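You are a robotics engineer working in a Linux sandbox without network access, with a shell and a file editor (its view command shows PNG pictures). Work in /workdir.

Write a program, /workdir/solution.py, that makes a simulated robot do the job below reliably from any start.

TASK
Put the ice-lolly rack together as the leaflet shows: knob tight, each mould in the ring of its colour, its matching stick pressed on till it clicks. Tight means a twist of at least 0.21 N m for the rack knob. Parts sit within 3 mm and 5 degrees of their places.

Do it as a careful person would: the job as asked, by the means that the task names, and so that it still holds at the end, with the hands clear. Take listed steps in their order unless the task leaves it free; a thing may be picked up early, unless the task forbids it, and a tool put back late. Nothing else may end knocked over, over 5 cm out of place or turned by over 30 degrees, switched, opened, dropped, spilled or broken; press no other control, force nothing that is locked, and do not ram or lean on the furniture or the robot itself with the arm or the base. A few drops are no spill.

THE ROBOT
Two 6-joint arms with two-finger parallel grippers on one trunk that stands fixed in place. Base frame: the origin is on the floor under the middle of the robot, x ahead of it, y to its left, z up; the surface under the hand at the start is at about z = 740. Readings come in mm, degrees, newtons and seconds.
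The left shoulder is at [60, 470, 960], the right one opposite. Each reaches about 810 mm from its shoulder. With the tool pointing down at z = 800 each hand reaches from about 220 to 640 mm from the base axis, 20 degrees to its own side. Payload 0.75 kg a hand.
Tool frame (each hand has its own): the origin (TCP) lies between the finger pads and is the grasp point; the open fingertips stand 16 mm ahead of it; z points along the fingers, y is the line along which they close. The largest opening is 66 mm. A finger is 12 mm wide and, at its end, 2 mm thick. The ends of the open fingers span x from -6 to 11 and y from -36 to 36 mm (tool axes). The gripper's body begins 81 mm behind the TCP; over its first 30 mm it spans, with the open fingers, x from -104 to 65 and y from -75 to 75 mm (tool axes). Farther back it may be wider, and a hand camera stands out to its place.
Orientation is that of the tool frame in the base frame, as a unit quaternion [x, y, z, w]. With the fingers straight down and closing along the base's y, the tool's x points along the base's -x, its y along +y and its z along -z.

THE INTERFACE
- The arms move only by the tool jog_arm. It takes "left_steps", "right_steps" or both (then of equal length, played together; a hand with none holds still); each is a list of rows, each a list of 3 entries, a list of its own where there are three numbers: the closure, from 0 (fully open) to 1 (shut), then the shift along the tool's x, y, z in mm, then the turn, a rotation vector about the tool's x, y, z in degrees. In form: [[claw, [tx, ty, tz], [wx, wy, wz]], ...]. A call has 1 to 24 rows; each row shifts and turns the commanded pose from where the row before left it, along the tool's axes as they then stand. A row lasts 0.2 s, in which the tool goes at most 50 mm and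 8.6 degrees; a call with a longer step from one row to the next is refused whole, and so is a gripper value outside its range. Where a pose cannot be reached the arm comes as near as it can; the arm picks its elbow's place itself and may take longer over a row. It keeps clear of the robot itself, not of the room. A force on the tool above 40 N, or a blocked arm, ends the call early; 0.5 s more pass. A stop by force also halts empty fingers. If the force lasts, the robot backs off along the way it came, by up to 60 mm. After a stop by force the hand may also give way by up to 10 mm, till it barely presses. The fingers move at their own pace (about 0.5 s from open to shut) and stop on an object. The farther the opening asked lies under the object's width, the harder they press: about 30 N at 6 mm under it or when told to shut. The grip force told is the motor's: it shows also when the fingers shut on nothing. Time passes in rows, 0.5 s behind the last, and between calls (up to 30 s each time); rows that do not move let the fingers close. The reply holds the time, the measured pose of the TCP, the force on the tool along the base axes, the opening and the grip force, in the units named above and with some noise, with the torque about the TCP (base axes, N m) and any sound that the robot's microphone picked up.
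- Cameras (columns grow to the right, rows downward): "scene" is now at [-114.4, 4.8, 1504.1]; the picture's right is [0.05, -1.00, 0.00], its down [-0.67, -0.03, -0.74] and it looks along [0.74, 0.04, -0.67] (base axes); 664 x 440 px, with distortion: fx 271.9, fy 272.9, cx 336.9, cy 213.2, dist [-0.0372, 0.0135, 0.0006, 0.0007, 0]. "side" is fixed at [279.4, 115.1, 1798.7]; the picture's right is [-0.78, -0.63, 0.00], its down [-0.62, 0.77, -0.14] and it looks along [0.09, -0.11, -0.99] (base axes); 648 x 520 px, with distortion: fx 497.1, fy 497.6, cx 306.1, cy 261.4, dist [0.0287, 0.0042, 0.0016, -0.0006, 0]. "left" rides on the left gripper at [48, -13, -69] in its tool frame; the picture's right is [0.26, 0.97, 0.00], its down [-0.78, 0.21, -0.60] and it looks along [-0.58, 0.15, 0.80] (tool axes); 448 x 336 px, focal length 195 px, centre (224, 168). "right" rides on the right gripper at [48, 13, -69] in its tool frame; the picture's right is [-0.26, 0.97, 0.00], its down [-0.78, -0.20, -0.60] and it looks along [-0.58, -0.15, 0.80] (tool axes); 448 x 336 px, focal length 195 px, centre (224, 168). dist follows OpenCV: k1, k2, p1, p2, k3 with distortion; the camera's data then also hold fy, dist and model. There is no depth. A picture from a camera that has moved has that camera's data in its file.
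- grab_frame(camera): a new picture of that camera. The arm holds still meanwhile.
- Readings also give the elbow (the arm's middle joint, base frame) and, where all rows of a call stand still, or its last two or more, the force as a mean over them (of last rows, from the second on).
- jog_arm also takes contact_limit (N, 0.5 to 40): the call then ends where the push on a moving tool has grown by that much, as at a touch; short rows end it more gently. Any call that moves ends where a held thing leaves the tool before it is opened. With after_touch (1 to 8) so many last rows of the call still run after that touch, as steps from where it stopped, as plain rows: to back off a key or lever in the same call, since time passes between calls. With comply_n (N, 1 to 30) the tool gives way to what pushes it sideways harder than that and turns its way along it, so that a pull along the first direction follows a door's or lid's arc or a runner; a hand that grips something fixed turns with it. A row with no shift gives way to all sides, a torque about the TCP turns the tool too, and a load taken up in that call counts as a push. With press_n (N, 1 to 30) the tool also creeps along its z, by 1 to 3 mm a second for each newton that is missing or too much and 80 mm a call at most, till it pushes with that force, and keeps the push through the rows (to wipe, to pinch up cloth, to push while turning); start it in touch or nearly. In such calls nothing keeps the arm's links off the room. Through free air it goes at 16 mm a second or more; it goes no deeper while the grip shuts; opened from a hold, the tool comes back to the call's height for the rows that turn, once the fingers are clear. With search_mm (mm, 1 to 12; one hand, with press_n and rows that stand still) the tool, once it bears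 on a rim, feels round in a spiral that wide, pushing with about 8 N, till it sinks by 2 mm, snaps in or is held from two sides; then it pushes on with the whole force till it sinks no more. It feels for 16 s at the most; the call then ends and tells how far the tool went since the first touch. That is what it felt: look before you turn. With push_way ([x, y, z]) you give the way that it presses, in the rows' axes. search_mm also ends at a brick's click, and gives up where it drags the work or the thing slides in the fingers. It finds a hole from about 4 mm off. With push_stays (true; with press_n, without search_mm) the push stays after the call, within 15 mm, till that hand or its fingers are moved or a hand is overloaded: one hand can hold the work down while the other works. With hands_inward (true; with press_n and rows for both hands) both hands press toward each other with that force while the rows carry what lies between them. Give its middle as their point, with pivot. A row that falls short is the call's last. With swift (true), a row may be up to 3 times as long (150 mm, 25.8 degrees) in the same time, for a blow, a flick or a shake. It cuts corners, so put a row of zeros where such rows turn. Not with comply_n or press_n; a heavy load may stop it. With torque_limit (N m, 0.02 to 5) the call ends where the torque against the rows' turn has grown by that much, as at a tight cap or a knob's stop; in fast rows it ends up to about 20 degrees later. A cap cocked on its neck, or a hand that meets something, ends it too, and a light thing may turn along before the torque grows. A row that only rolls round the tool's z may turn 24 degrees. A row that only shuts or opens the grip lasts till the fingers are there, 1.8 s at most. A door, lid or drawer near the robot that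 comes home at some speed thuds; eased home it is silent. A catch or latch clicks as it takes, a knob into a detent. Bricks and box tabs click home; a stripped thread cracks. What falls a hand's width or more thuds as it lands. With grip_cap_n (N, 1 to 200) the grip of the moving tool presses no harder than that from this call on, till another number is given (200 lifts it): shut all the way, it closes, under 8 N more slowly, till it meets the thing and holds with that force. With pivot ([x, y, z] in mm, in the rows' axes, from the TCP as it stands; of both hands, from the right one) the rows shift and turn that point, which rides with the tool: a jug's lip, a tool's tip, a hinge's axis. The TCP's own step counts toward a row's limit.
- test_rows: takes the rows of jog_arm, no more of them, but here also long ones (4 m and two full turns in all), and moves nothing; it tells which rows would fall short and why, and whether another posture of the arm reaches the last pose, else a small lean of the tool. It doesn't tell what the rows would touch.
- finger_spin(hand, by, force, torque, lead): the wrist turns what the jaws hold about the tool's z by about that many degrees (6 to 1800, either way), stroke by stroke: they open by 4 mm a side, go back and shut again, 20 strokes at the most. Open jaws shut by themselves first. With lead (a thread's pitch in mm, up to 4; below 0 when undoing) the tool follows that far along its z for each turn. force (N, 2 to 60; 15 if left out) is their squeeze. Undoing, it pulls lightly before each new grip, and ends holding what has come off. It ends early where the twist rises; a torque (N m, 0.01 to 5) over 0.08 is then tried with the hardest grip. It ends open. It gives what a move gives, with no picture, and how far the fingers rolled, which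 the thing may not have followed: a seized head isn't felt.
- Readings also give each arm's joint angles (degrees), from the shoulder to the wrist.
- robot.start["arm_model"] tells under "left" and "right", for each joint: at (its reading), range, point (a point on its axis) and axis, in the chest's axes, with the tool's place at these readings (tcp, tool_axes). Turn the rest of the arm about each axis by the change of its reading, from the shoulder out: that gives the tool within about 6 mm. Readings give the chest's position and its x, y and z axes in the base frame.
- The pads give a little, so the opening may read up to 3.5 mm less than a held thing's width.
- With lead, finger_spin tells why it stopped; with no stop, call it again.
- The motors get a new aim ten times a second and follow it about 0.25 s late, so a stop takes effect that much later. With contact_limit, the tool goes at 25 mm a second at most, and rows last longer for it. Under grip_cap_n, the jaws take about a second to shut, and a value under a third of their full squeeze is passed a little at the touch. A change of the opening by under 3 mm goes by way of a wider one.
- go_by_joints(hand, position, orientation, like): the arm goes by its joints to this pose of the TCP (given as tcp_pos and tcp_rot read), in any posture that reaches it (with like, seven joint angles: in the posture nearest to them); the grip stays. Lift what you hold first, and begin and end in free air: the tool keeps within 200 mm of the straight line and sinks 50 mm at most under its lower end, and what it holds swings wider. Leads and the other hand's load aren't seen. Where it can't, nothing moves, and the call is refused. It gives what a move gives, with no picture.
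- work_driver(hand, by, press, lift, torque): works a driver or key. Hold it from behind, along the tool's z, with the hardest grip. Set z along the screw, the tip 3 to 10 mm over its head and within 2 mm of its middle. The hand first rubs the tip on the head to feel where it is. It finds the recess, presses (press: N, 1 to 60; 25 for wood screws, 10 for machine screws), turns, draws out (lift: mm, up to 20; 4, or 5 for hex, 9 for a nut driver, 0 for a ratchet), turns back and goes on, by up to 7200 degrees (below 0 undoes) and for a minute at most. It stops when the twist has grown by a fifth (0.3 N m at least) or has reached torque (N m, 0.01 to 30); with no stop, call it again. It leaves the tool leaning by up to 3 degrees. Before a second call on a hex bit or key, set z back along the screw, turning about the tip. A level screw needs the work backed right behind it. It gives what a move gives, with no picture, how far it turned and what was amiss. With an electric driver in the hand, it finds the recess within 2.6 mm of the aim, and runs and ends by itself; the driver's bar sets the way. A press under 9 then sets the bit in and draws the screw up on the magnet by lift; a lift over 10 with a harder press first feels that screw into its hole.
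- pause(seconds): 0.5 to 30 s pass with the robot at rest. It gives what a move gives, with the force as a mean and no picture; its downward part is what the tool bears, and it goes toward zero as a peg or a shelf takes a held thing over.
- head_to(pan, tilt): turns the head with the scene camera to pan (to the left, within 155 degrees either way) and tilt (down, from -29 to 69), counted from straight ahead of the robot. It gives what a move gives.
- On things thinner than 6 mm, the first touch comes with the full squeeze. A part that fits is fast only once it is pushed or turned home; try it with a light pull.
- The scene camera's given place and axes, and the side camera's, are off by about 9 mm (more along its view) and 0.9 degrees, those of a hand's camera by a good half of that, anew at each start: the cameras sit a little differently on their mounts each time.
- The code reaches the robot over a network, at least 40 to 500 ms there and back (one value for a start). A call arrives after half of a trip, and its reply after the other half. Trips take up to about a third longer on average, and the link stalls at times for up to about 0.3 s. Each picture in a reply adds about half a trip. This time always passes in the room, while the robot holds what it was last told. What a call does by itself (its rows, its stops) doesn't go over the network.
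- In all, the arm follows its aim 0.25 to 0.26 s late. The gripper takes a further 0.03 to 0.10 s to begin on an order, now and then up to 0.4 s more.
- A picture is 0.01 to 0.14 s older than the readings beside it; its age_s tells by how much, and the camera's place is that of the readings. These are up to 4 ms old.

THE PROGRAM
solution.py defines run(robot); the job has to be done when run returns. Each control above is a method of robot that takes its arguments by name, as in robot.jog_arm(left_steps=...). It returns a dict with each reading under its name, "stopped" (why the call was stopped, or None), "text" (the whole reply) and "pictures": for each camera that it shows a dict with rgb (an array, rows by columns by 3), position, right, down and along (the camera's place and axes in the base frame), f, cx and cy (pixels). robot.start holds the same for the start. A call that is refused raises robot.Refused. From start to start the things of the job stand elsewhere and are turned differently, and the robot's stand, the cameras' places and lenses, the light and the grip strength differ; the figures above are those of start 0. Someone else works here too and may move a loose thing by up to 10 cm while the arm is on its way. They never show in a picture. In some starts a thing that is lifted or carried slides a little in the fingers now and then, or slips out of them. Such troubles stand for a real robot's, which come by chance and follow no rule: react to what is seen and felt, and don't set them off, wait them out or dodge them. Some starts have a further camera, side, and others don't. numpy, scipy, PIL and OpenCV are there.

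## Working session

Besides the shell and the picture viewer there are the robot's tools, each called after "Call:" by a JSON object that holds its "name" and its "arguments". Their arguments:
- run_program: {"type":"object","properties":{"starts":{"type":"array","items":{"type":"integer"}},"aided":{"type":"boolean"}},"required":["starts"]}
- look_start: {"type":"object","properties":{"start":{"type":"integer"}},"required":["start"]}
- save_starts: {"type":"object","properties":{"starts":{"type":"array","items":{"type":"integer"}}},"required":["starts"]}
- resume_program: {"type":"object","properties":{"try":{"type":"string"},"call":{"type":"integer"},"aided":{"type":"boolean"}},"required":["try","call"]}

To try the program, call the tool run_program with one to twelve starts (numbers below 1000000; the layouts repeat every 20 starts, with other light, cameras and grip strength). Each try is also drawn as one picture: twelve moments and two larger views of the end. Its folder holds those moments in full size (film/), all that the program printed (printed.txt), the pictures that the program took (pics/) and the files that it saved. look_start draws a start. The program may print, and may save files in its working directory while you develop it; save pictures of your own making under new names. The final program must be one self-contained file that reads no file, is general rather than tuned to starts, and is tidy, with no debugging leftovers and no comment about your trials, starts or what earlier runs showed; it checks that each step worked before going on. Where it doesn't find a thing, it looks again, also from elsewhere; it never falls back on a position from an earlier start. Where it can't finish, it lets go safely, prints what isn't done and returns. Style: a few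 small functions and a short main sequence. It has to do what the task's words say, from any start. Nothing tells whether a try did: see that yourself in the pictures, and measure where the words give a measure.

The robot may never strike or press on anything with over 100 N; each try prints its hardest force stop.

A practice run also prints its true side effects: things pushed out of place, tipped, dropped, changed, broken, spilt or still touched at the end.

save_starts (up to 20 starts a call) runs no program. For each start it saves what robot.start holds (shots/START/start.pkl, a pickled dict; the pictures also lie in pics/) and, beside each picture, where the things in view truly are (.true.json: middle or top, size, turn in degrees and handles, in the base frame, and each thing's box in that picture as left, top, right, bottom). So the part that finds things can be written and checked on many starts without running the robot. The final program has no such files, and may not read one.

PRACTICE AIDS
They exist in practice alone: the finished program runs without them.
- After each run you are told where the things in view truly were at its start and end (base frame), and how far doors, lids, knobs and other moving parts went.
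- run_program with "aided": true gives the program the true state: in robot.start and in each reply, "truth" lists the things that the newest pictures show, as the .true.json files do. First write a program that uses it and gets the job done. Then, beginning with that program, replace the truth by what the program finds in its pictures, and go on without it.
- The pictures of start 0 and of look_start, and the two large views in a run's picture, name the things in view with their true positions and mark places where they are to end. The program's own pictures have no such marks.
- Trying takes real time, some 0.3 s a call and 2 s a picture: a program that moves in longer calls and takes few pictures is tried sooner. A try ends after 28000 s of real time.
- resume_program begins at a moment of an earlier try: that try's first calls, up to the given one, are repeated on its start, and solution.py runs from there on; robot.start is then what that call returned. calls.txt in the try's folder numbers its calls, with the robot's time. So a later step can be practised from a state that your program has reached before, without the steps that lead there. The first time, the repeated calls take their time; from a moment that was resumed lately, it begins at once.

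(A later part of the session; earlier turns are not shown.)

View /workdir/start0/pics/000_scene.png

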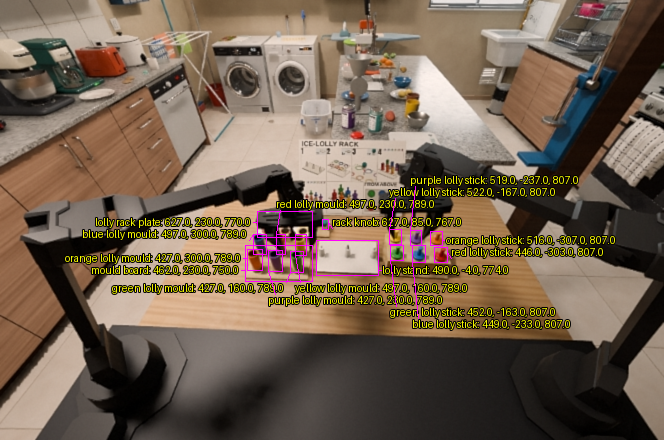

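```bash
cd /workdir/runs/013_start6; sed -n 357,399p log.txt | cut -c1-330; ls; cat printed.txt | head
```

```text
[294] === STEP fit_mould orange
[295] l move [266.8 -92.6 930. ] err [-0.3  0.1  4.6] [-0.5  0.1  0.4] e [-0.01, -2.66, -1.09, -0.12, 0.23, -0.3] F [-0.8, 1.1, -7.6] w 52.5 t 442.6
[296] go_by_joints {'hand': 'left'} [] [427.0, 382.2, 985.3] F [13.6, -2.2, 1.9] T [0.12, 0.31, -0.07] w 52.5 q6 -35.4 t 444.6
[297] fit orange mould 0.61 d[13.3 -8.6  0.1] at[468.3 357.7 830. ];
[298] l move [468.3 357.7 888. ] err [1.1 0.7 1.8] [ 0.2 -0.1  0.2] e [0.07, 0.01, 0.12, 0.47, -0.48, -0.51] F [2.7, 0.0, 5.7] w 52.5 t 447.2
[299] fit orange mould 0.75 d[-0.1  0.1  0.7] at[467.6 357.8 830. ];
[300] l move [467.6 357.8 853. ] err [0.6 0.5 1.3] [ 0.1  0.  -0. ] e [0.04, 0.03, 0.16, 0.4, -0.67, -0.32] F [0.8, -0.4, 5.4] w 52.5 t 449.1
[301] fit orange mould 0.76 d[-0.5  0.   0.1] at[467.3 358.  830. ];
[302] l move [467.3 358.  832. ] err [ 0.2 -0.1  0.3] [ 0.1 -0.  -0.1] e [-0.07, -0.01, 0.13, 0.45, -0.58, -0.35] F [2.5, -0.2, 6.0] w 52.5 t 450.7
[303] l move [467.3 358.  818. ] err [ 0.7 -0.1  0.1] [ 0.1  0.  -0.1] e [-0.05, -0.1, 0.28, 0.54, -0.66, -0.38] F [3.2, -0.1, 5.5] w 52.5 t 451.9
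[304] l grip (0,) 32.5 33.1 [468.4 358.1 817.7]
[305] l move [468.4 358.1 842.7] err [2.1 0.1 1. ] [ 0.  -0.3 -0.1] e [0.01, -2.13, -0.8, -0.08, 0.39, 0.11] F [-1.3, 0.1, -8.9] w 32.5 t 454.9
[306] fit orange mould* 0.89 d[ 0.2  0.4 -0.2] at[ -3.4  -0.3 -11.7][-18.8   0.4 -54.1];
[307] l move [470.5 358.6 920. ] err [1.6 0.  2.1] [-0.  -0.1 -0.2] e [0.05, -2.12, -0.62, -0.19, -0.03, 0.24] F [-1.1, -1.8, -8.1] w 32.5 t 457.4
[308] l move [267.7 -27.9 917. ] err [ 1.  -0.1 -2.1] [0.3 0.1 0.1] e [0.16, -0.44, -0.8, -0.21, 0.13, 0.16] F [-6.0, 17.7, -1.6] w 32.5 t 462.3
[309] l move [267.7 -27.9 887. ] err [ 0.5 -0.5 -0.1] [-0.3  0.   0.1] e [0.06, -0.19, 0.06, -0.24, -0.24, 0.0] F [1.2, -2.6, 5.2] w 32.5 t 463.7
[310] fit orange mould* 0.54 d[-0.1  0.2  0.2] at[ -3.3  -0.3 -11.9][-18.2   0.4 -54.3]; plate 0.58 d[ 0.1 -0.1 -0.5] at[309.  -27.1 795.2][ 0.  -0.   0.9];
[311] l move [267.7 -28.  879.8] err [-1.8 -1.6  0.9] [-0.3  0.4  0. ] e [-0.09, -0.2, -0.75, -0.12, 0.18, -0.22] F [-4.4, 9.6, 1.1] w 32.5 t 465.0
[312] l move [267.7 -28.  873.8] err [-0.5 -0.2 -2.2] [ 0.  -0.1 -0. ] e [-0.1, -0.38, -0.02, -0.05, -0.15, -0.11] F [0.1, 0.4, 3.8] w 32.5 t 466.1
[313] fit orange mould* 0.47 d[-0.   0.1 -0.1] at[ -3.2  -0.2 -11.9][-17.9   0.6 -54.4]; plate 0.62 d[-0.   0.2  0.1] at[309.  -27.2 795.2][ 0.  -0.   0.9];
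[314] l move [267.7 -28.  867.9] err [-0.4  0.3 -0.1] [0.2 0.  0.2] e [-0.08, -0.33, -0.81, 0.15, -0.05, -0.35] F [-5.9, 15.6, -0.6] w 32.5 t 467.2
[315] l move [267.7 -28.  861.9] err [-0.7  0.5  0.4] [0.3 0.1 0. ] e [-0.05, -0.28, 0.2, -0.03, -0.77, -0.08] F [0.2, -3.4, 5.7] w 32.5 t 468.2
[316] l move [267.7 -28.  855.9] err [-0.   0.1 -0.3] [ 0.2 -0.1  0. ] e [-0.06, -0.38, 0.18, -0.01, -0.53, -0.08] F [1.7, -3.2, 4.6] w 32.5 t 469.2
[317] l move [267.7 -28.  820.9] err [ 0.5 -1.4  3.8] [-0.1 -0.2 -0.2] e [-0.02, -0.07, 0.43, -0.18, -0.71, 0.36] F [0.0, -2.6, 9.1] w 32.5 t 471.7
[318] fit orange mould* 0.31 d[ 0.   0.1 -0. ] at[ -3.1  -0.2 -11.9][-18.    0.5 -54.4]; plate 0.58 d[-0.2 -0.1 -0.1] at[308.9 -27.1 795.2][ 0.  -0.   0.9];
[319] l move [267.7 -28.1 886.9] err [ 0.3 -0.1  0.4] [-0.1 -0.1  0. ] e [-0.01, -2.74, -0.91, 0.41, 0.26, -0.38] F [0.8, 0.7, -8.2] w 32.5 t 474.2
[320] fit orange mould* 0.51 d[-0.1  0.1 -0.4] at[ -2.9  -0.2 -11.6][-18.1   0.6 -54.4]; plate 0.58 d[ 0.3  0.2 -0. ] at[308.9 -27.1 795.2][ 0.  -0.   0.9];
[321] l move [267.8 -28.2 880.2] err [ 0.6 -0.2  1.1] [ 0.  -0.2 -0.2] e [-0.02, -0.24, 0.17, 0.03, -0.41, 0.21] F [0.4, -2.9, 5.0] w 32.5 t 475.6
[322] l move [267.8 -28.2 874.2] err [ 0.3 -0.6 -0.3] [-0.   0.1  0. ] e [0.03, -0.42, 0.31, -0.01, -0.41, 0.2] F [1.3, -2.5, 4.9] w 32.5 t 476.7
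[323] fit orange mould* 0.51 d[0.  0.  0.1] at[ -2.9  -0.2 -11.7][-17.7   0.7 -54.5]; plate 0.61 d[-0.  -0.  -0.1] at[308.9 -27.1 795.2][ 0.  -0.   0.9];
[324] l move [267.8 -28.1 868.1] err [ 0.   0.2 -0.7] [ 0.2 -0.   0.2] e [-0.04, -0.45, -0.28, 0.22, -0.53, -0.31] F [-2.7, 8.8, 1.4] w 32.5 t 478.1
[325] l move [267.8 -28.1 862.1] err [-0.4  0.2  0.7] [0.1 0.2 0.3] e [-0.02, -0.34, 0.32, -0.02, -0.74, -0.27] F [0.9, -2.7, 4.5] w 32.5 t 479.1
[326] l move [267.8 -28.1 856.1] err [-0.3 -0.1  0.6] [-0.1 -0.  -0.2] e [-0.04, -0.26, 0.1, -0.12, -0.34, 0.03] F [1.0, -3.5, 3.6] w 32.5 t 480.1
[327] l move [267.8 -28.1 821.1] err [ 2.5 -2.1  4.3] [-0.5 -0.1 -0.2] e [0.24, -0.18, 0.67, -0.43, -0.5, 0.77] F [0.5, -1.3, 8.2] w 32.5 t 482.6
[328] fit orange mould* 0.21 d[-0.1  0.2 -0.1] at[ -2.7  -0.1 -11.6][-17.8   0.6 -54.5]; plate 0.58 d[-0.1  0.  -0. ] at[308.9 -27.1 795.2][ 0.  -0.   0.9];
[328] fit plate 0.58 d[-0.1  0.  -0.1] at[308.9 -27.1 795.2][ 0.  -0.   0.9];
[328] fit orange mould* 0.43 d[ 0.9 -0.7 -0.7] at[ -3.8  -0.1 -10.6][-13.6  -5.  -55.4];
[329] bear 0 [270.3 -30.6 825.5] F [0.3, -0.7, -0.7]
[330] l grip (52.0,) 52.5 0.1 [270.3 -30.7 825.4]
[331] l move [270.3 -30.7 870.4] err [ 0.2 -1.6  0. ] [-0.1  0.2  0.1] e [0.03, -3.06, -0.38, 0.05, 0.02, -0.25] F [-1.2, 1.0, -8.7] w 52.5 t 486.8
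[332] fit orange mould 0.42 d[ 3.8 -2.8  0.1] at[270.  -30.1 834.2]; plate 0.66 d[ 0.1 -0.2  0.2] at[308.3 -26.8 795.2][ 0.  -0.   0.9];
[332] TRUTH orange lolly mould [259.0, -29.0, 794.0] -175.0 10 {}
[332] CHECKPOINT fit_mouldorange
calls.txt
ck_bring_knob.pkl
ck_draw_stand_near.pkl
ck_fit_mouldblue.pkl
ck_fit_mouldgreen.pkl
ck_fit_mouldorange.pkl
ck_fit_mouldpurple.pkl
ck_fit_mouldred.pkl
ck_fit_mouldyellow.pkl
ck_fit_plate.pkl
ck_fit_stickblue.pkl
ck_fit_stickgreen.pkl
ck_fit_stickpurple.pkl
ck_meet_rack.pkl
ck_start_knob.pkl
ck_tighten_knob.pkl
film
film.png
log.txt
o006_0.jpg
o008_0.jpg
o011_0.jpg
o013_0.jpg
o016_0.jpg
o018_0.jpg
o020_0.jpg
o022_0.jpg
o033_0.jpg
o036_0.jpg
o038_0.jpg
o040_0.jpg
o045_0.jpg
o049_0.jpg
o051_0.jpg
o054_0.jpg
o057_0.jpg
o059_0.jpg
o062_0.jpg
o067_0.jpg
o071_0.jpg
o074_0.jpg
o076_0.jpg
o078_0.jpg
o086_0.jpg
o086_1.jpg
o086_2.jpg
o089_0.jpg
o094_0.jpg
o099_0.jpg
o101_0.jpg
o107_0.jpg
o110_0.jpg
o115_0.jpg
o183_0.jpg
o185_0.jpg
o187_0.jpg
o189_0.jpg
o194_0.jpg
o198_0.jpg
o201_0.jpg
o206_0.jpg
o210_0.jpg
o213_0.jpg
o215_0.jpg
o217_0.jpg
o222_0.jpg
o226_0.jpg
o229_0.jpg
o234_0.jpg
o238_0.jpg
o241_0.jpg
o243_0.jpg
o245_0.jpg
o250_0.jpg
o254_0.jpg
o257_0.jpg
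o262_0.jpg
o266_0.jpg
o269_0.jpg
o271_0.jpg
o273_0.jpg
o278_0.jpg
o282_0.jpg
o285_0.jpg
o290_0.jpg
o294_0.jpg
o297_0.jpg
o299_0.jpg
o301_0.jpg
o306_0.jpg
o310_0.jpg
o313_0.jpg
o318_0.jpg
o320_0.jpg
o323_0.jpg
o328_0.jpg
o328_1.jpg
o328_2.jpg
o332_0.jpg
o335_0.jpg
o337_0.jpg
o339_0.jpg
o344_0.jpg
o348_0.jpg
o351_0.jpg
o356_0.jpg
o360_0.jpg
o364_0.jpg
o366_0.jpg
o368_0.jpg
o371_0.jpg
o373_0.jpg
o375_0.jpg
o380_0.jpg
o383_0.jpg
o385_0.jpg
o387_0.jpg
o390_0.jpg
o395_0.jpg
o404_0.jpg
o407_0.jpg
o409_0.jpg
o411_0.jpg
o416_0.jpg
o419_0.jpg
o421_0.jpg
o423_0.jpg
o426_0.jpg
o429_0.jpg
o431_0.jpg
o434_0.jpg
o437_0.jpg
o439_0.jpg
o442_0.jpg
o447_0.jpg
o449_0.jpg
o452_0.jpg
o457_0.jpg
o466_0.jpg
o466_1.jpg
o469_0.jpg
o471_0.jpg
o473_0.jpg
o478_0.jpg
o481_0.jpg
o483_0.jpg
o485_0.jpg
o488_0.jpg
o491_0.jpg
o493_0.jpg
o496_0.jpg
o501_0.jpg
o510_0.jpg
o513_0.jpg
o515_0.jpg
o521_0.jpg
pics
printed.txt
r006.png
r008.png
r011.png
r013.png
r016.png
r018.png
r020.png
r022.png
r033.png
r036.png
r038.png
r040.png
r045.png
r049.png
r051.png
r054.png
r057.png
r059.png
r062.png
r067.png
r071.png
r074.png
r076.png
r078.png
r086.png
r089.png
r094.png
r099.png
r101.png
r107.png
r110.png
r115.png
r183.png
r185.png
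r187.png
r189.png
r194.png
r198.png
r201.png
r206.png
r210.png
r213.png
r215.png
r217.png
r222.png
r226.png
r229.png
r234.png
r238.png
r241.png
r243.png
r245.png
r250.png
r254.png
r257.png
r262.png
r266.png
r269.png
r271.png
r273.png
r278.png
r282.png
r285.png
r290.png
r294.png
r297.png
r299.png
r301.png
r306.png
r310.png
r313.png
r318.png
r320.png
r323.png
r328.png
r332.png
r335.png
r337.png
r339.png
r344.png
r348.png
r351.png
r356.png
r360.png
r364.png
r366.png
r368.png
r371.png
r373.png
r375.png
r380.png
r383.png
r385.png
r387.png
r390.png
r395.png
r404.png
r407.png
r409.png
r411.png
r416.png
r419.png
r421.png
r423.png
r426.png
r429.png
r431.png
r434.png
r437.png
r439.png
r442.png
r447.png
r449.png
r452.png
r457.png
r466.png
r469.png
r471.png
r473.png
r478.png
r481.png
r483.png
r485.png
r488.png
r491.png
r493.png
r496.png
r501.png
r510.png
r513.png
r515.png
r521.png
rec.pkl
solution.py
t001.pkl
t002.pkl
t003.pkl
t004.pkl
t005.pkl
t006.pkl
t007.pkl
t008.pkl
t009.pkl
t010.pkl
t011.pkl
t012.pkl
t013.pkl
t014.pkl
t015.pkl
t016.pkl
t017.pkl
t018.pkl
t019.pkl
t020.pkl
t021.pkl
t022.pkl
t023.pkl
t024.pkl
t025.pkl
t026.pkl
t027.pkl
t028.pkl
t029.pkl
t030.pkl
t031.pkl
t032.pkl
t033.pkl
t034.pkl
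t035.pkl
t036.pkl
t037.pkl
t038.pkl
t039.pkl
t040.pkl
t041.pkl
t042.pkl
t043.pkl
t044.pkl
t045.pkl
t046.pkl
t047.pkl
t048.pkl
t049.pkl
t050.pkl
t051.pkl
t052.pkl
t053.pkl
t054.pkl
t055.pkl
t056.pkl
t057.pkl
t058.pkl
t059.pkl
t060.pkl
t061.pkl
t062.pkl
t063.pkl
t064.pkl
t065.pkl
t066.pkl
t067.pkl
t068.pkl
t069.pkl
t070.pkl
t071.pkl
t072.pkl
t073.pkl
t074.pkl
t075.pkl
t076.pkl
t077.pkl
t078.pkl
t079.pkl
t080.pkl
t081.pkl
t082.pkl
t083.pkl
t084.pkl
t085.pkl
t086.pkl
t087.pkl
t088.pkl
t089.pkl
t090.pkl
t091.pkl
t092.pkl
t093.pkl
t094.pkl
t095.pkl
t096.pkl
t097.pkl
t098.pkl
t099.pkl
t100.pkl
t101.pkl
t102.pkl
t103.pkl
t104.pkl
t105.pkl
t106.pkl
t107.pkl
t108.pkl
t109.pkl
t110.pkl
t111.pkl
t112.pkl
t113.pkl
t114.pkl
t115.pkl
t116.pkl
t117.pkl
t118.pkl
t119.pkl
t120.pkl
t121.pkl
t122.pkl
t123.pkl
t124.pkl
t125.pkl
t126.pkl
t127.pkl
t128.pkl
t129.pkl
t130.pkl
t131.pkl
t132.pkl
t133.pkl
t134.pkl
t135.pkl
t136.pkl
t137.pkl
t138.pkl
t139.pkl
t140.pkl
t141.pkl
t142.pkl
t143.pkl
t144.pkl
t145.pkl
t146.pkl
t147.pkl
t148.pkl
t149.pkl
t150.pkl
t151.pkl
t152.pkl
t153.pkl
t154.pkl
t155.pkl
t156.pkl
t157.pkl
t158.pkl
t159.pkl
t160.pkl
t161.pkl
t162.pkl
t163.pkl
t164.pkl
t165.pkl
t166.pkl
t167.pkl
t168.pkl
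t169.pkl
t170.pkl
t171.pkl
t172.pkl
t173.pkl
t174.pkl
t175.pkl
t176.pkl
t177.pkl
t178.pkl
t179.pkl
t180.pkl
t181.pkl
t182.pkl
t183.pkl
t184.pkl
t185.pkl
t186.pkl
t187.pkl
t188.pkl
t189.pkl
t190.pkl
t191.pkl
t192.pkl
t193.pkl
t194.pkl
t195.pkl
t196.pkl
t197.pkl
t198.pkl
t199.pkl
t200.pkl
t201.pkl
t202.pkl
t203.pkl
t204.pkl
t205.pkl
t206.pkl
t207.pkl
t208.pkl
t209.pkl
t210.pkl
t211.pkl
t212.pkl
t213.pkl
t214.pkl
t215.pkl
t216.pkl
t217.pkl
t218.pkl
t219.pkl
t220.pkl
t221.pkl
t222.pkl
t223.pkl
t224.pkl
t225.pkl
t226.pkl
t227.pkl
t228.pkl
t229.pkl
t230.pkl
t231.pkl
t232.pkl
t233.pkl
t234.pkl
t235.pkl
t236.pkl
t237.pkl
t238.pkl
t239.pkl
t240.pkl
t241.pkl
t242.pkl
t243.pkl
t244.pkl
t245.pkl
t246.pkl
t247.pkl
t248.pkl
t249.pkl
t250.pkl
t251.pkl
t252.pkl
t253.pkl
t254.pkl
t255.pkl
t256.pkl
t257.pkl
t258.pkl
t259.pkl
t260.pkl
t261.pkl
t262.pkl
t263.pkl
t264.pkl
t265.pkl
t266.pkl
t267.pkl
t268.pkl
t269.pkl
t270.pkl
t271.pkl
t272.pkl
t273.pkl
t274.pkl
t275.pkl
t276.pkl
t277.pkl
t278.pkl
t279.pkl
t280.pkl
t281.pkl
t282.pkl
t283.pkl
t284.pkl
t285.pkl
t286.pkl
t287.pkl
t288.pkl
t289.pkl
t290.pkl
t291.pkl
t292.pkl
t293.pkl
t294.pkl
t295.pkl
t296.pkl
t297.pkl
t298.pkl
t299.pkl
t300.pkl
t301.pkl
t302.pkl
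t303.pkl
t304.pkl
t305.pkl
t306.pkl
t307.pkl
t308.pkl
t309.pkl
t310.pkl
t311.pkl
t312.pkl
t313.pkl
t314.pkl
t315.pkl
t316.pkl
t317.pkl
t318.pkl
t319.pkl
t320.pkl
t321.pkl
t322.pkl
t323.pkl
t324.pkl
t325.pkl
t326.pkl
t327.pkl
t328.pkl
t329.pkl
t330.pkl
t331.pkl
t332.pkl
t333.pkl
t334.pkl
t335.pkl
t336.pkl
t337.pkl
t338.pkl
t339.pkl
t340.pkl
t341.pkl
t342.pkl
t343.pkl
t344.pkl
t345.pkl
t346.pkl
t347.pkl
t348.pkl
t349.pkl
t350.pkl
t351.pkl
t352.pkl
t353.pkl
t354.pkl
t355.pkl
t356.pkl
t357.pkl
t358.pkl
t359.pkl
t360.pkl
t361.pkl
t362.pkl
t363.pkl
t364.pkl
t365.pkl
t366.pkl
t367.pkl
t368.pkl
t369.pkl
t370.pkl
t371.pkl
t372.pkl
t373.pkl
t374.pkl
t375.pkl
t376.pkl
t377.pkl
t378.pkl
t379.pkl
t380.pkl
t381.pkl
t382.pkl
t383.pkl
t384.pkl
t385.pkl
t386.pkl
t387.pkl
t388.pkl
t389.pkl
t390.pkl
t391.pkl
t392.pkl
t393.pkl
t394.pkl
t395.pkl
t396.pkl
t397.pkl
t398.pkl
t399.pkl
t400.pkl
t401.pkl
t402.pkl
t403.pkl
t404.pkl
t405.pkl
t406.pkl
t407.pkl
t408.pkl
t409.pkl
t410.pkl
t411.pkl
t412.pkl
t413.pkl
t414.pkl
t415.pkl
t416.pkl
t417.pkl
t418.pkl
t419.pkl
t420.pkl
t421.pkl
t422.pkl
t423.pkl
t424.pkl
t425.pkl
t426.pkl
t427.pkl
t428.pkl
t429.pkl
t430.pkl
t431.pkl
t432.pkl
t433.pkl
t434.pkl
t435.pkl
t436.pkl
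t437.pkl
t438.pkl
t439.pkl
t440.pkl
t441.pkl
t442.pkl
t443.pkl
t444.pkl
t445.pkl
t446.pkl
t447.pkl
t448.pkl
t449.pkl
t450.pkl
t451.pkl
t452.pkl
t453.pkl
t454.pkl
t455.pkl
t456.pkl
t457.pkl
t458.pkl
t459.pkl
t460.pkl
t461.pkl
t462.pkl
t463.pkl
t464.pkl
t465.pkl
t466.pkl
t467.pkl
t468.pkl
t469.pkl
t470.pkl
t471.pkl
t472.pkl
t473.pkl
t474.pkl
t475.pkl
t476.pkl
t477.pkl
t478.pkl
t479.pkl
t480.pkl
t481.pkl
t482.pkl
t483.pkl
t484.pkl
t485.pkl
t486.pkl
t487.pkl
t488.pkl
t489.pkl
t490.pkl
t491.pkl
t492.pkl
t493.pkl
t494.pkl
t495.pkl
t496.pkl
t497.pkl
t498.pkl
t499.pkl
t500.pkl
t501.pkl
t502.pkl
t503.pkl
t504.pkl
t505.pkl
t506.pkl
t507.pkl
t508.pkl
t509.pkl
t510.pkl
t511.pkl
t512.pkl
t513.pkl
t514.pkl
t515.pkl
t516.pkl
t517.pkl
t518.pkl
t519.pkl
t520.pkl
t521.pkl
ine 579, in find
    raise Trouble(f'the {part.name} was not found')
<run_path>.Trouble: the yellow stick was not found
```

```bash
cd /workdir/runs/013_start6; sed -n 445,589p log.txt | cut -c1-260
```

```text
[368] === STEP fit_stick purple
[369] r move [297. -50. 930.] err [ 0.  -0.2 -1.1] [-0.4  0.2 -0.1] e [-0.03, -2.6, -0.54, 0.11, -0.42, -0.18] F [0.5, -0.8, -9.1] w 52.0 t 536.6
[370] go_by_joints {'hand': 'right'} [] [531.3, -225.5, 1018.6] F [-18.7, -7.8, -7.5] T [0.03, -0.24, -0.04] w 52.0 q6 -13.2 t 538.1
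[371] fit purple stick 0.50 d[ 18.6 -21.5  -0.4] at[ 578.3 -224.6  852. ];
[372] r move [ 578.3 -224.6  909. ] err [ 0.7 -0.7  1.4] [0.1 0.1 0.2] e [-0.0, -0.35, 0.41, -0.11, -0.7, 0.26] F [1.9, 2.2, 5.7] w 52.0 t 540.7
[373] fit purple stick 0.62 d[ 0.7  0.5 -0.9] at[ 578.9 -224.4  852. ];
[374] r move [ 578.9 -224.4  874. ] err [ 0.1  0.3 -0. ] [ 0.1 -0.1  0.2] e [0.17, -0.33, 0.16, -0.08, -0.33, 0.36] F [3.9, 1.3, 5.9] w 52.0 t 542.5
[375] fit purple stick 0.77 d[0.3 0.  0.4] at[ 579.2 -224.4  852. ];
[376] r move [ 579.2 -224.4  853. ] err [-0.  -0.5  0.5] [-0.2 -0.3 -0.1] e [-0.03, -0.12, -0.11, 0.4, -0.1, -0.29] F [4.1, 2.1, 5.1] w 52.0 t 544.0
[377] r move [ 579.2 -224.4  839. ] err [-0.2 -0.7  0.4] [-0.1 -0.2 -0. ] e [-0.01, -0.02, -0.3, 0.38, 0.04, -0.2] F [4.4, 0.9, 4.3] w 52.0 t 545.2
[378] r grip (0,) 11.7 32.7 [ 578.6 -224.5  837.4]
[379] r move [ 578.6 -224.5  892.4] err [-0.7 -0.4 -1.2] [-0.3  0.1  0. ] e [-0.06, -2.77, -0.97, 0.24, 0.03, -0.01] F [-1.3, -0.8, -8.0] w 11.7 t 548.6
[380] fit purple stick* 0.72 d[-0.1  0.   0.3] at[ -5.5  -0.3 -13.8][-19.7  -0.8 -53.8];
[381] r move [ 578. -224.  970.] err [-0.6 -0.3 -0.5] [-0.1  0.  -0. ] e [0.0, -2.63, -1.14, -0.05, 0.22, 0.15] F [-0.1, -0.6, -8.7] w 11.7 t 551.1
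[382] r move [ 347.7 -100.1  968.3] err [-0.   1.2 -0.6] [ 0.2 -0.1  0.2] e [0.08, -2.24, -0.14, -0.1, 0.24, 0.23] F [10.2, 12.9, 0.3] w 11.7 t 554.6
[383] fit purple stick* 0.80 d[ 0.  -0.1  0.1] at[ -5.5  -0.3 -13.8][-19.6  -0.6 -53.8]; plate 0.42 d[0.6 0.9 0.8] at[300.1 -30.7 795.2][ 0.  -0.   0.8];
[384] r move [ 347.7 -100.   928.3] err [-0.8  0.1  2.1] [ 0.   0.3 -0.1] e [-0.11, 0.02, 0.13, -0.44, -0.5, 0.32] F [1.9, 2.9, 5.8] w 11.7 t 556.3
[385] fit purple stick* 0.80 d[-0.1 -0.1  0. ] at[ -5.5  -0.3 -13.8][-19.5  -0.6 -53.9]; purple mould 0.38 d[-7.3 -3.7 -0. ] at[ 347.4 -100.6  834.2]; plate 0.48 d[ 0.  -0.2  0. ] at[307.1 -27.7 795.2][ 0.  -0.   0.5];
[386] r move [ 347.  -100.7  893.3] err [ 0.5  0.7 -0.1] [ 0.1 -0.2 -0.2] e [0.04, -0.19, 0.08, 0.1, -0.05, -0.23] F [1.3, 1.1, 5.8] w 11.7 t 558.4
[387] fit purple stick* 0.73 d[0. 0. 0.] at[ -5.5  -0.3 -13.9][-19.4  -0.5 -53.9]; plate 0.53 d[ 0.1 -0.1 -0.4] at[307.1 -27.7 795.2][ 0.  -0.   0.5];
[388] r move [ 346.9 -100.8  886.3] err [-0.6 -0.   0.1] [-0.1 -0.  -0.1] e [-0.22, -0.07, -0.02, 0.41, -0.19, -0.39] F [1.3, 3.3, 6.1] w 11.7 t 559.8
[389] r move [ 346.9 -100.8  880.3] err [-0.6  0.1  0.4] [-0.  -0.  -0.1] e [-0.13, -0.03, -0.03, 0.28, -0.25, -0.43] F [1.6, 2.7, 5.6] w 11.7 t 560.8
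[390] fit purple stick* 0.70 d[ 0. -0.  0.] at[ -5.5  -0.3 -13.9][-19.3  -0.5 -53.9]; plate 0.57 d[ 0.2 -0.1  0. ] at[307.1 -27.7 795.2][ 0.  -0.   0.5];
[391] r move [ 346.9 -100.8  874.3] err [-1.1  0.1  0.4] [-0.   0.  -0.1] e [-0.27, 0.05, -0.1, 0.36, -0.28, -0.5] F [1.8, 2.1, 6.4] w 11.7 t 562.1
[392] r move [ 346.9 -100.8  868.3] err [-0.   0.6 -0.3] [ 0.1 -0.  -0.2] e [-0.24, -0.12, 0.05, 0.07, -0.18, -0.54] F [0.9, 3.9, 6.4] w 11.7 t 563.1
[393] r move [ 346.9 -100.8  868.3] err [-0.9  0.4 -0.5] [-0.   0.2 -0.1] e [-0.12, -1.17, -0.39, 0.2, -0.19, -0.43] F [2.1, 3.8, -0.6] w 11.7 t 564.0
[394] r move [ 346.9 -100.8  868.3] err [-0.7  1.4 -0.3] [0.3 0.  0.4] e [-0.07, -1.13, -0.5, -0.3, 0.15, 0.4] F [-0.5, 1.1, -1.9] w 11.7 t 564.9
[395] fit purple stick* 0.59 d[ 0.  0. -0.] at[ -5.5  -0.3 -13.8][-19.3  -0.5 -54. ]; plate 0.56 d[-0.1 -0.1 -0.2] at[307.1 -27.7 795.2][ 0.  -0.   0.4];
[396] jog_arm {'press_n': 10} [] [345.4, -100.0, 860.7] F [0.2, 1.2, 13.6] T [-0.41, 0.28, -0.05] w 11.7 q6 23.7 t 567.8
[397] jog_arm {'press_n': 15} ['heard: snap'] [346.9, -99.1, 854.2] F [-0.1, 0.0, 17.5] T [-0.21, 0.1, 0.02] w 11.7 q6 24.5 t 570.4
[398] jog_arm {'press_n': 20} [] [347.4, -98.6, 854.1] F [-1.5, -3.4, 22.9] T [-0.31, 0.08, -0.05] w 11.7 q6 24.6 t 573.0
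[399] jog_arm {'press_n': 25} [] [348.1, -98.2, 853.9] F [-4.2, -9.1, 29.8] T [-0.54, 0.17, -0.01] w 11.7 q6 24.8 t 575.7
[400] jog_arm {'press_n': 30} ['stops so far: 1, the hardest at 47 N', 'stopped in row 4 (right hand): the force on the tool passed its limit at 47 N (the readings are from after the stop); the commanded pose is now the measured one'] [348.0, -97.9, 854.1] F [
[401] jog_arm {} ['stops so far: 1, the hardest at 47 N'] [348.1, -97.8, 854.3] F [-3.2, -3.8, -4.5] T [-0.16, 0.07, 0.06] w 11.7 q6 24.7 t 578.0
[401] bear 0 [352.3 -91.3 854.6] F [-3.2, -3.8, -4.5]
[402] jog_arm {} ['stops so far: 1, the hardest at 47 N'] [348.1, -96.8, 855.5] F [-2.7, -2.2, -3.4] T [-0.3, 0.1, -0.01] w 51.7 q6 24.4 t 579.0
[402] r grip (52.0,) 51.7 0.1 [352.3 -90.4 855.8]
[403] jog_arm {} ['stops so far: 1, the hardest at 47 N'] [348.8, -95.5, 906.8] F [-1.0, -0.9, -9.8] T [0.19, -0.21, 0.04] w 51.7 q6 22.2 t 580.7
[403] r move [352.3 -90.4 900.8] err [1.3 0.7 6.9] [ 1.  -0.4 -0.2] e [0.14, -1.33, -0.9, 0.0, 0.36, -0.19] F [-1.0, -0.9, -9.8] w 51.7 t 580.7
[404] fit purple stick 0.30 d[-3.   3.6  0.6] at[345.5 -98.8 878.2]; plate 0.45 d[0.  0.8 0.6] at[308.5 -28.6 795.2][ 0.  -0.   0.2];
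[404] TRUTH purple lolly stick [344.0, -94.0, 826.0] 175.0 0 {}
[404] CHECKPOINT fit_stickpurple
[404] === STEP fit_stick blue
[405] jog_arm {} ['stops so far: 1, the hardest at 47 N'] [350.1, -93.4, 936.2] F [-0.5, -0.7, -9.5] T [0.18, -0.19, 0.04] w 51.7 q6 21.7 t 582.4
[405] r move [355.5 -90.6 930. ] err [0.9 1.  6.8] [ 1.  -0.6 -0.1] e [0.01, -1.37, -0.92, 0.32, 0.51, -0.46] F [-0.5, -0.7, -9.5] w 51.7 t 582.4
[406] go_by_joints {'hand': 'right'} ['stops so far: 1, the hardest at 47 N'] [462.4, -219.7, 1015.3] F [-14.4, -7.4, -6.1] T [0.0, -0.23, -0.06] w 51.7 q6 -7.8 t 583.8
[407] fit blue stick 0.46 d[ 17.8 -16.1  -0.3] at[ 514.8 -217.   852. ];
[408] jog_arm {} ['stops so far: 1, the hardest at 47 N'] [508.4, -216.7, 909.6] F [3.9, 2.2, 6.3] T [-0.22, 0.24, 0.08] w 51.7 q6 -13.0 t 586.4
[408] r move [ 514.8 -217.   909. ] err [ 0.2 -0.1 -0.7] [-0.3  0.1  0.2] e [-0.21, -0.2, 0.18, 0.58, -0.46, -0.26] F [3.9, 2.2, 6.3] w 51.7 t 586.4
[409] fit blue stick 0.61 d[ 1.3 -0.1 -1.4] at[ 516.2 -216.7  852. ];
[410] jog_arm {} ['stops so far: 1, the hardest at 47 N'] [510.2, -217.0, 874.7] F [3.0, 2.1, 6.0] T [-0.2, 0.24, 0.06] w 51.7 q6 -14.0 t 588.2
[410] r move [ 516.2 -216.7  874. ] err [0.4 0.1 0.5] [0.  0.  0.3] e [-0.1, -0.14, 0.25, 0.2, -0.53, 0.17] F [3.0, 2.1, 6.0] w 51.7 t 588.2
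[411] fit blue stick 0.74 d[ 0.3 -0.  -0.5] at[ 516.5 -216.7  852. ];
[412] jog_arm {} ['stops so far: 1, the hardest at 47 N'] [510.0, -216.5, 853.4] F [3.1, 1.9, 6.2] T [-0.18, 0.21, 0.13] w 51.7 q6 -14.6 t 589.9
[412] r move [ 516.5 -216.7  853. ] err [-0.3  1.   0.5] [0.2 0.1 0.1] e [-0.04, -0.09, 0.17, -0.1, -0.46, 0.24] F [3.1, 1.9, 6.2] w 51.7 t 589.9
[413] jog_arm {} ['stops so far: 1, the hardest at 47 N'] [510.6, -217.5, 838.6] F [3.0, 2.6, 6.5] T [-0.17, 0.25, 0.07] w 51.7 q6 -15.1 t 591.1
[413] r move [ 516.5 -216.7  839. ] err [ 0.2  0.2 -0.4] [ 0.1 -0.2  0.3] e [0.0, -0.11, 0.0, -0.35, -0.08, 0.51] F [3.0, 2.6, 6.5] w 51.7 t 591.1
[414] jog_arm {} ['stops so far: 1, the hardest at 47 N'] [510.8, -218.0, 837.3] F [5.0, 2.6, 7.9] T [-0.04, 0.44, -0.02] w 11.7 q6 -14.7 t 592.3
[414] r grip (0,) 11.7 33.1 [ 516.9 -216.9  837.3]
[415] jog_arm {} ['stops so far: 1, the hardest at 47 N'] [510.5, -217.8, 889.3] F [-2.1, -0.2, -9.9] T [0.18, -0.2, -0.05] w 11.7 q6 -13.2 t 594.5
[415] r move [ 516.9 -216.9  892.3] err [ 0.  -0.6 -2.6] [-0.2 -0.   0.1] e [-0.04, -2.67, -1.02, 0.08, 0.37, 0.06] F [-2.1, -0.2, -9.9] w 11.7 t 594.5
[416] fit blue stick* 0.77 d[ 0.3 -0.5 -0. ] at[ -4.8  -0.1 -13.9][-19.5  -0.6 -53.9];
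[417] jog_arm {} ['stops so far: 1, the hardest at 47 N'] [510.0, -217.6, 967.6] F [-0.3, -0.2, -9.3] T [0.17, -0.21, -0.03] w 11.7 q6 -11.4 t 597.0
[417] r move [ 516.9 -217.2  970. ] err [-0.1 -1.3 -1.6] [-0.3  0.2 -0.3] e [-0.0, -2.56, -0.95, 0.16, -0.01, -0.25] F [-0.3, -0.2, -9.3] w 11.7 t 597.0
[418] jog_arm {} ['stops so far: 1, the hardest at 47 N'] [343.8, -31.5, 965.7] F [-9.0, -15.5, -4.8] T [0.3, -0.07, 0.01] w 11.7 q6 24.8 t 600.5
[418] r move [350.7 -28.4 968.6] err [-0.4  0.  -0.7] [0.1 0.1 0.1] e [0.14, -0.06, -1.06, -0.37, 0.3, 0.23] F [-9.0, -15.5, -4.8] w 11.7 t 600.5
[419] fit blue stick* 0.80 d[ 0.1 -0.   0.1] at[ -4.9  -0.2 -13.9][-19.7  -0.5 -53.8]; plate 0.40 d[-0.1  0.8  0.6] at[308.4 -28.7 795.3][ 0.  -0.   0.2];
[420] jog_arm {} ['stops so far: 1, the hardest at 47 N'] [344.1, -32.0, 926.7] F [1.7, 2.0, 5.2] T [-0.2, 0.2, -0.04] w 11.7 q6 25.5 t 602.2
[420] r move [350.6 -28.3 928.5] err [-0.  -0.6 -0.4] [0.  0.1 0.4] e [0.1, -0.0, -0.12, -0.51, -0.12, 0.75] F [1.7, 2.0, 5.2] w 11.7 t 602.2
[421] fit blue stick* 0.80 d[ 0.1 -0.  -0.1] at[ -4.9  -0.2 -13.8][-19.7  -0.4 -53.8]; blue mould 0.49 d[-0.1 -0.3  0.2] at[350.4 -28.5 834.2]; plate 0.39 d[ 0.1 -0.3  0.2] at[308.5 -28.7 795.3][ 0.  -0.   0.2];
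[422] jog_arm {} ['stops so far: 1, the hardest at 47 N'] [345.7, -31.7, 892.9] F [2.4, 2.8, 6.0] T [-0.22, 0.16, -0.04] w 11.7 q6 27.1 t 604.3
[422] r move [350.4 -28.4 893.6] err [1.5 0.4 0.3] [-0.2 -0.1 -0.1] e [0.03, -0.26, 0.43, -0.16, -0.52, 0.34] F [2.4, 2.8, 6.0] w 11.7 t 604.3
[423] fit blue stick* 0.75 d[ 0.1  0.  -0. ] at[ -5.   -0.3 -13.7][-19.7  -0.4 -53.8]; plate 0.45 d[-0.1 -0.2 -0. ] at[308.4 -28.7 795.3][ 0.  -0.   0.2];
[424] jog_arm {} ['stops so far: 1, the hardest at 47 N'] [344.7, -32.7, 885.5] F [1.5, 2.9, 5.8] T [-0.29, 0.08, 0.04] w 11.7 q6 27.2 t 605.7
[424] r move [350.4 -28.4 886.6] err [ 0.6 -0.5 -0.2] [-0.2 -0.   0.1] e [0.04, -0.21, 0.28, 0.24, -0.5, 0.31] F [1.5, 2.9, 5.8] w 11.7 t 605.7
[425] jog_arm {} ['stops so far: 1, the hardest at 47 N'] [344.9, -31.9, 881.4] F [2.2, 3.6, 7.5] T [-0.29, 0.17, -0.05] w 11.7 q6 27.7 t 606.7
[425] r move [350.4 -28.4 880.6] err [0.7 0.4 1.7] [ 0.2  0.  -0.3] e [0.02, -0.1, 0.46, -0.05, -0.61, 0.09] F [2.2, 3.6, 7.5] w 11.7 t 606.7
[426] fit blue stick* 0.74 d[ 0.1 -0.   0. ] at[ -5.1  -0.3 -13.7][-19.6  -0.5 -53.8]; plate 0.45 d[ 0.1 -0.1  0. ] at[308.4 -28.7 795.3][ 0.  -0.   0.2];
[427] jog_arm {} ['stops so far: 1, the hardest at 47 N'] [345.1, -32.4, 875.0] F [1.8, 3.4, 7.2] T [-0.24, 0.21, -0.1] w 11.7 q6 27.8 t 608.1
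[427] r move [350.3 -28.4 874.6] err [0.9 0.1 1.2] [-0.1 -0.3  0.1] e [-0.05, -0.08, 0.43, 0.14, -0.56, 0.0] F [1.8, 3.4, 7.2] w 11.7 t 608.1
[428] jog_arm {} ['stops so far: 1, the hardest at 47 N'] [345.4, -31.6, 872.6] F [1.8, 0.1, 11.6] T [-0.49, 0.04, -0.02] w 11.7 q6 27.9 t 609.1
[428] r move [350.3 -28.4 868.6] err [1.2 0.9 4.8] [ 0.3 -0.3  0.1] e [0.0, 0.27, 0.61, 0.29, -0.7, 0.22] F [1.8, 0.1, 11.6] w 11.7 t 609.1
[429] fit blue stick* 0.78 d[ 0.1  0.1 -0.1] at[ -5.1  -0.3 -13.6][-19.6  -0.4 -53.8]; plate 0.47 d[ 0.1  0.1 -0. ] at[308.4 -28.7 795.3][ 0.  -0.   0.2];
[430] jog_arm {} ['stops so far: 1, the hardest at 47 N'] [344.3, -31.9, 891.7] F [-1.0, -0.4, -9.2] T [0.2, -0.16, 0.04] w 11.7 q6 27.1 t 610.8
[430] r move [350.2 -28.4 893.7] err [ 0.4  0.3 -1.1] [-0.   0.1 -0.1] e [0.01, -2.7, -0.81, 0.13, 0.18, -0.02] F [-1.0, -0.4, -9.2] w 11.7 t 610.8
[431] fit blue stick* 0.72 d[ 0.1  0.1 -0.1] at[ -5.2  -0.3 -13.6][-19.6  -0.5 -53.8]; plate 0.43 d[-0.1  0.  -0.1] at[308.4 -28.7 795.3][ 0.  -0.   0.2];
[432] jog_arm {} ['stops so far: 1, the hardest at 47 N'] [344.0, -31.9, 885.6] F [1.6, 4.4, 6.7] T [-0.28, 0.1, -0.05] w 11.7 q6 27.1 t 612.2
[432] r move [350.1 -28.5 886.7] err [ 0.2  0.4 -0.2] [ 0.1  0.2 -0. ] e [0.07, -0.21, 0.52, -0.39, -0.59, 0.54] F [1.6, 4.4, 6.7] w 11.7 t 612.2
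[433] jog_arm {} ['stops so far: 1, the hardest at 47 N'] [347.9, -33.0, 881.6] F [1.4, -0.7, 5.6] T [0.2, -0.09, -0.02] w 11.7 q6 27.2 t 613.2
[433] r move [350.1 -28.5 880.7] err [ 4.  -0.7  1.8] [ 0.4 -0.2  0. ] e [0.44, -0.03, 0.52, -0.34, -0.23, 0.83] F [1.4, -0.7, 5.6] w 11.7 t 613.2
[434] fit blue stick* 0.64 d[ 0.1  0.1 -0.1] at[ -5.2  -0.3 -13.5][-19.6  -0.5 -53.8]; plate 0.45 d[ 0.2 -0.1  0.1] at[308.4 -28.7 795.3][ 0.  -0.   0.2];
[435] jog_arm {} ['stops so far: 1, the hardest at 47 N'] [345.6, -33.1, 873.5] F [4.0, 3.7, 7.9] T [-0.24, 0.14, -0.06] w 11.7 q6 27.8 t 614.7
[435] r move [350.1 -28.6 874.8] err [ 1.5 -0.5 -0.5] [-0.  -0.1 -0.2] e [0.25, -0.21, 0.52, 0.14, -0.37, 0.37] F [4.0, 3.7, 7.9] w 11.7 t 614.7
[436] jog_arm {} ['stops so far: 1, the hardest at 47 N'] [345.2, -32.0, 872.3] F [2.9, 2.2, 10.8] T [-0.34, 0.21, -0.05] w 11.7 q6 28.0 t 615.8
[436] r move [350.1 -28.6 868.8] err [1.1 0.6 4.3] [ 0.5 -0.3 -0.1] e [0.22, 0.31, 0.47, -0.04, -0.25, 0.21] F [2.9, 2.2, 10.8] w 11.7 t 615.8
[437] fit blue stick* 0.73 d[0.  0.  0.1] at[ -5.3  -0.3 -13.5][-19.6  -0.4 -53.9]; plate 0.46 d[ 0.1 -0.2 -0.1] at[308.4 -28.7 795.3][ 0.  -0.   0.2];
[438] jog_arm {} ['stops so far: 1, the hardest at 47 N'] [344.1, -32.0, 892.4] F [0.0, 1.0, -8.7] T [0.19, -0.2, 0.01] w 11.7 q6 27.1 t 617.7
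[438] r move [350.1 -28.6 893.7] err [ 0.2  0.5 -0.4] [ 0.   0.2 -0.2] e [0.02, -2.76, -0.64, 0.03, 0.01, -0.14] F [0.0, 1.0, -8.7] w 11.7 t 617.7
[439] fit blue stick* 0.71 d[ 0.   0.  -0.1] at[ -5.3  -0.3 -13.4][-19.6  -0.4 -53.9]; plate 0.42 d[-0.3  0.3  0.2] at[308.5 -28.7 795.3][ 0.  -0.   0.2];
[440] jog_arm {} ['stops so far: 1, the hardest at 47 N'] [343.4, -33.1, 884.2] F [1.5, 3.5, 6.4] T [-0.23, 0.16, -0.07] w 11.7 q6 27.1 t 619.0
[440] r move [350.  -28.6 886.8] err [-0.3 -0.8 -1.9] [-0.3  0.4 -0.1] e [0.09, -0.38, 0.61, -0.39, -0.75, 0.39] F [1.5, 3.5, 6.4] w 11.7 t 619.0
[441] jog_arm {} ['stops so far: 1, the hardest at 47 N'] [344.6, -32.4, 882.8] F [2.4, 3.9, 7.7] T [-0.26, 0.12, -0.11] w 11.7 q6 27.1 t 620.0
[441] r move [350.  -28.6 880.8] err [ 0.8 -0.   2.7] [ 0.1  0.1 -0. ] e [0.12, -0.05, 0.82, -0.48, -0.93, 0.74] F [2.4, 3.9, 7.7] w 11.7 t 620.0
[442] fit blue stick* 0.67 d[0.  0.  0.1] at[ -5.3  -0.3 -13.5][-19.5  -0.4 -53.9]; plate 0.45 d[ 0.2 -0.1  0. ] at[308.5 -28.7 795.3][ 0.  -0.   0.2];
[443] jog_arm {} ['stops so far: 1, the hardest at 47 N'] [346.4, -33.7, 873.1] F [3.4, 3.7, 5.0] T [-0.19, -0.04, 0.03] w 11.7 q6 27.7 t 621.6
[443] r move [350.  -28.7 874.8] err [ 2.4 -1.  -1. ] [ 0.1 -0.1 -0.2] e [0.26, -0.27, 0.53, -0.22, -0.33, 0.47] F [3.4, 3.7, 5.0] w 11.7 t 621.6
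[444] jog_arm {} ['stops so far: 1, the hardest at 47 N'] [346.0, -33.1, 871.9] F [4.7, 5.0, 9.1] T [-0.32, 0.13, -0.01] w 11.7 q6 28.1 t 622.7
[444] r move [350.  -28.7 868.8] err [ 1.9 -0.4  3.8] [ 0.5 -0.4 -0.3] e [0.31, 0.26, 0.44, 0.12, -0.29, 0.26] F [4.7, 5.0, 9.1] w 11.7 t 622.7
[445] jog_arm {} ['stops so far: 1, the hardest at 47 N'] [345.8, -32.9, 871.5] F [-7.2, -13.8, 3.4] T [0.19, -0.19, 0.07] w 11.7 q6 27.9 t 623.7
[445] r move [350.  -28.7 868.8] err [ 1.7 -0.2  3.4] [ 0.  -0.3 -0.1] e [0.24, 0.03, -0.55, 0.39, -0.2, -0.18] F [-7.2, -13.8, 3.4] w 11.7 t 623.7
[446] jog_arm {} ['stops so far: 1, the hardest at 47 N'] [345.4, -32.5, 870.5] F [3.6, 6.6, 9.3] T [-0.3, -0.06, 0.04] w 11.7 q6 27.8 t 624.6
[446] r move [350.  -28.7 868.8] err [1.3 0.2 2.4] [ 0.3 -0.3  0.1] e [0.07, 0.04, 0.55, 0.3, -0.33, 0.26] F [3.6, 6.6, 9.3] w 11.7 t 624.6
[447] fit blue stick* 0.70 d[ 0.  0. -0.] at[ -5.4  -0.3 -13.4][-19.5  -0.4 -53.9]; plate 0.49 d[ 0.  -0.1 -0.2] at[308.5 -28.7 795.3][ 0.  -0.   0.1];
[448] jog_arm {} ['stops so far: 1, the hardest at 47 N'] [344.7, -33.5, 891.1] F [0.8, 0.0, -9.3] T [0.25, -0.22, 0.04] w 11.7 q6 27.4 t 626.3
[448] r move [350.  -28.7 893.8] err [ 0.9 -0.9 -1.7] [-0.3 -0.1 -0.3] e [0.0, -2.84, -0.81, 0.57, 0.09, -0.56] F [0.8, 0.0, -9.3] w 11.7 t 626.3
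[449] fit blue stick* 0.72 d[ 0.  -0.  -0.1] at[ -5.4  -0.3 -13.4][-19.5  -0.4 -53.9]; plate 0.43 d[-0.1  0.2  0.1] at[308.5 -28.7 795.3][ 0.  -0.   0.1];
[450] jog_arm {} ['stops so far: 1, the hardest at 47 N'] [343.6, -33.0, 883.5] F [2.6, 4.1, 5.8] T [-0.24, 0.06, -0.02] w 11.7 q6 26.9 t 627.6
[450] r move [350.  -28.7 886.9] err [-0.2 -0.5 -2.6] [ 0.  -0.   0.2] e [0.02, -0.29, 0.16, 0.34, 0.04, -0.19] F [2.6, 4.1, 5.8] w 11.7 t 627.6
[451] jog_arm {} ['stops so far: 1, the hardest at 47 N'] [344.2, -33.0, 880.5] F [-3.2, -7.0, 3.9] T [-0.27, 0.23, 0.0] w 11.7 q6 27.4 t 628.5
[451] r move [350.  -28.7 880.9] err [ 0.4 -0.5  0.3] [ 0.1  0.1 -0.3] e [0.09, -0.18, -0.19, -0.1, -0.36, 0.37] F [-3.2, -7.0, 3.9] w 11.7 t 628.5
[452] fit blue stick* 0.61 d[ 0.  -0.  -0.1] at[ -5.3  -0.3 -13.3][-19.4  -0.5 -53.9]; plate 0.47 d[-0.1  0.  -0. ] at[308.5 -28.7 795.3][ 0.  -0.   0.1];
[453] jog_arm {} ['stops so far: 1, the hardest at 47 N'] [343.9, -33.7, 873.4] F [0.6, -1.0, 4.5] T [-0.09, -0.02, -0.04] w 11.7 q6 27.2 t 629.8
[453] r move [350.  -28.7 874.9] err [ 0.1 -1.2 -0.9] [-0.   0.1  0.1] e [0.13, -0.17, 0.23, -0.21, -0.21, 0.07] F [0.6, -1.0, 4.5] w 11.7 t 629.8
[454] jog_arm {} ['stops so far: 1, the hardest at 47 N'] [344.0, -33.2, 869.3] F [-1.9, -3.0, 6.9] T [0.1, -0.07, 0.04] w 11.7 q6 27.5 t 630.8
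[454] r move [350.  -28.7 868.9] err [ 0.1 -0.6  1. ] [ 0.1 -0.   0.1] e [0.24, 0.04, 0.17, -0.45, -0.12, 0.76] F [-1.9, -3.0, 6.9] w 11.7 t 630.8
[455] jog_arm {} ['stops so far: 1, the hardest at 47 N'] [344.4, -32.7, 869.2] F [-8.5, -14.4, 2.0] T [0.21, -0.02, 0.03] w 11.7 q6 28.2 t 631.6
[455] r move [350.  -28.7 868.9] err [ 0.6 -0.1  0.9] [ 0.1  0.1 -0.5] e [0.05, -0.17, -0.65, -0.33, -0.11, 0.06] F [-8.5, -14.4, 2.0] w 11.7 t 631.6
[456] jog_arm {} ['stops so far: 1, the hardest at 47 N'] [344.1, -32.2, 869.2] F [4.3, 8.0, 1.4] T [-0.09, -0.06, 0.02] w 11.7 q6 27.7 t 632.5
[456] r move [350.  -28.7 868.9] err [0.3 0.3 0.9] [-0.1  0.1 -0. ] e [0.01, -1.54, 0.76, -0.12, -0.72, -0.07] F [4.3, 8.0, 1.4] w 11.7 t 632.5
[457] fit blue stick* 0.72 d[ 0. -0.  0.] at[ -5.3  -0.3 -13.3][-19.4  -0.5 -53.9]; plate 0.46 d[-0.  -0.2 -0.2] at[308.4 -28.7 795.3][ 0.  -0.   0.1];
[458] jog_arm {'press_n': 10} ['stops so far: 1, the hardest at 47 N'] [345.8, -30.8, 859.6] F [2.0, 0.7, 10.6] T [-0.44, 0.26, -0.06] w 11.7 q6 28.3 t 635.4
[459] jog_arm {'press_n': 15} ['heard: snap', 'stops so far: 1, the hardest at 47 N'] [347.8, -30.1, 854.2] F [0.3, -1.9, 18.5] T [-0.26, 0.06, 0.04] w 11.7 q6 28.8 t 638.0
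[460] jog_arm {'press_n': 20} ['stops so far: 1, the hardest at 47 N'] [348.5, -29.8, 854.1] F [-1.1, -5.1, 23.5] T [-0.48, 0.24, 0.0] w 11.7 q6 28.9 t 640.7
[461] jog_arm {'press_n': 25} ['stops so far: 1, the hardest at 47 N'] [349.3, -29.0, 854.0] F [-2.2, -8.4, 27.3] T [-0.65, 0.2, -0.01] w 11.7 q6 29.2 t 643.3
[462] jog_arm {'press_n': 30} ['stops so far: 1, the hardest at 47 N'] [350.2, -28.2, 853.7] F [-4.0, -12.3, 36.2] T [-0.9, 0.39, -0.07] w 11.7 q6 29.4 t 645.9
[463] jog_arm {} ['stops so far: 2, the hardest at 56 N', 'stopped in row 2 (right hand): the force on the tool passed its limit at 56 N (the readings are from after the stop); the commanded pose is now the measured one'] [354.8, -25.6, 854.5] F [2.7, 3.4, -1.
[463] bear 0 [360.1 -21.  855.3] F [2.7, 3.4, -1.5]
[464] jog_arm {} ['stops so far: 2, the hardest at 56 N'] [352.6, -27.1, 854.3] F [3.3, 2.5, -0.2] T [0.26, -0.07, 0.01] w 51.7 q6 29.9 t 647.8
[464] r grip (52.0,) 51.7 0.0 [358.  -22.5 855.1]
[465] jog_arm {} ['stops so far: 2, the hardest at 56 N'] [349.1, -25.3, 910.2] F [-0.3, -1.5, -8.3] T [0.18, -0.17, 0.02] w 51.7 q6 27.8 t 649.5
[465] r move [358.  -22.5 900.1] err [-2.9  1.2 11.4] [ 0.4  0.  -0.1] e [-0.3, -1.6, -0.38, -0.04, -1.08, -0.2] F [-0.3, -1.5, -8.3] w 51.7 t 649.5
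[466] fit blue stick 0.21 d[1.1 2.6 0.7] at[351.2 -26.9 878.2]; plate 0.36 d[0.3 0.7 0.7] at[308.3 -29.1 795.3][-0.  -0.   0.2];
[466] fit plate 0.35 d[0.3 0.7 0.7] at[308.4 -28.7 795.3][ 0.  -0.   0.2];
[466] TRUTH blue lolly stick [349.0, -25.0, 827.0] 172.0 11 {}
[466] CHECKPOINT fit_stickblue
```

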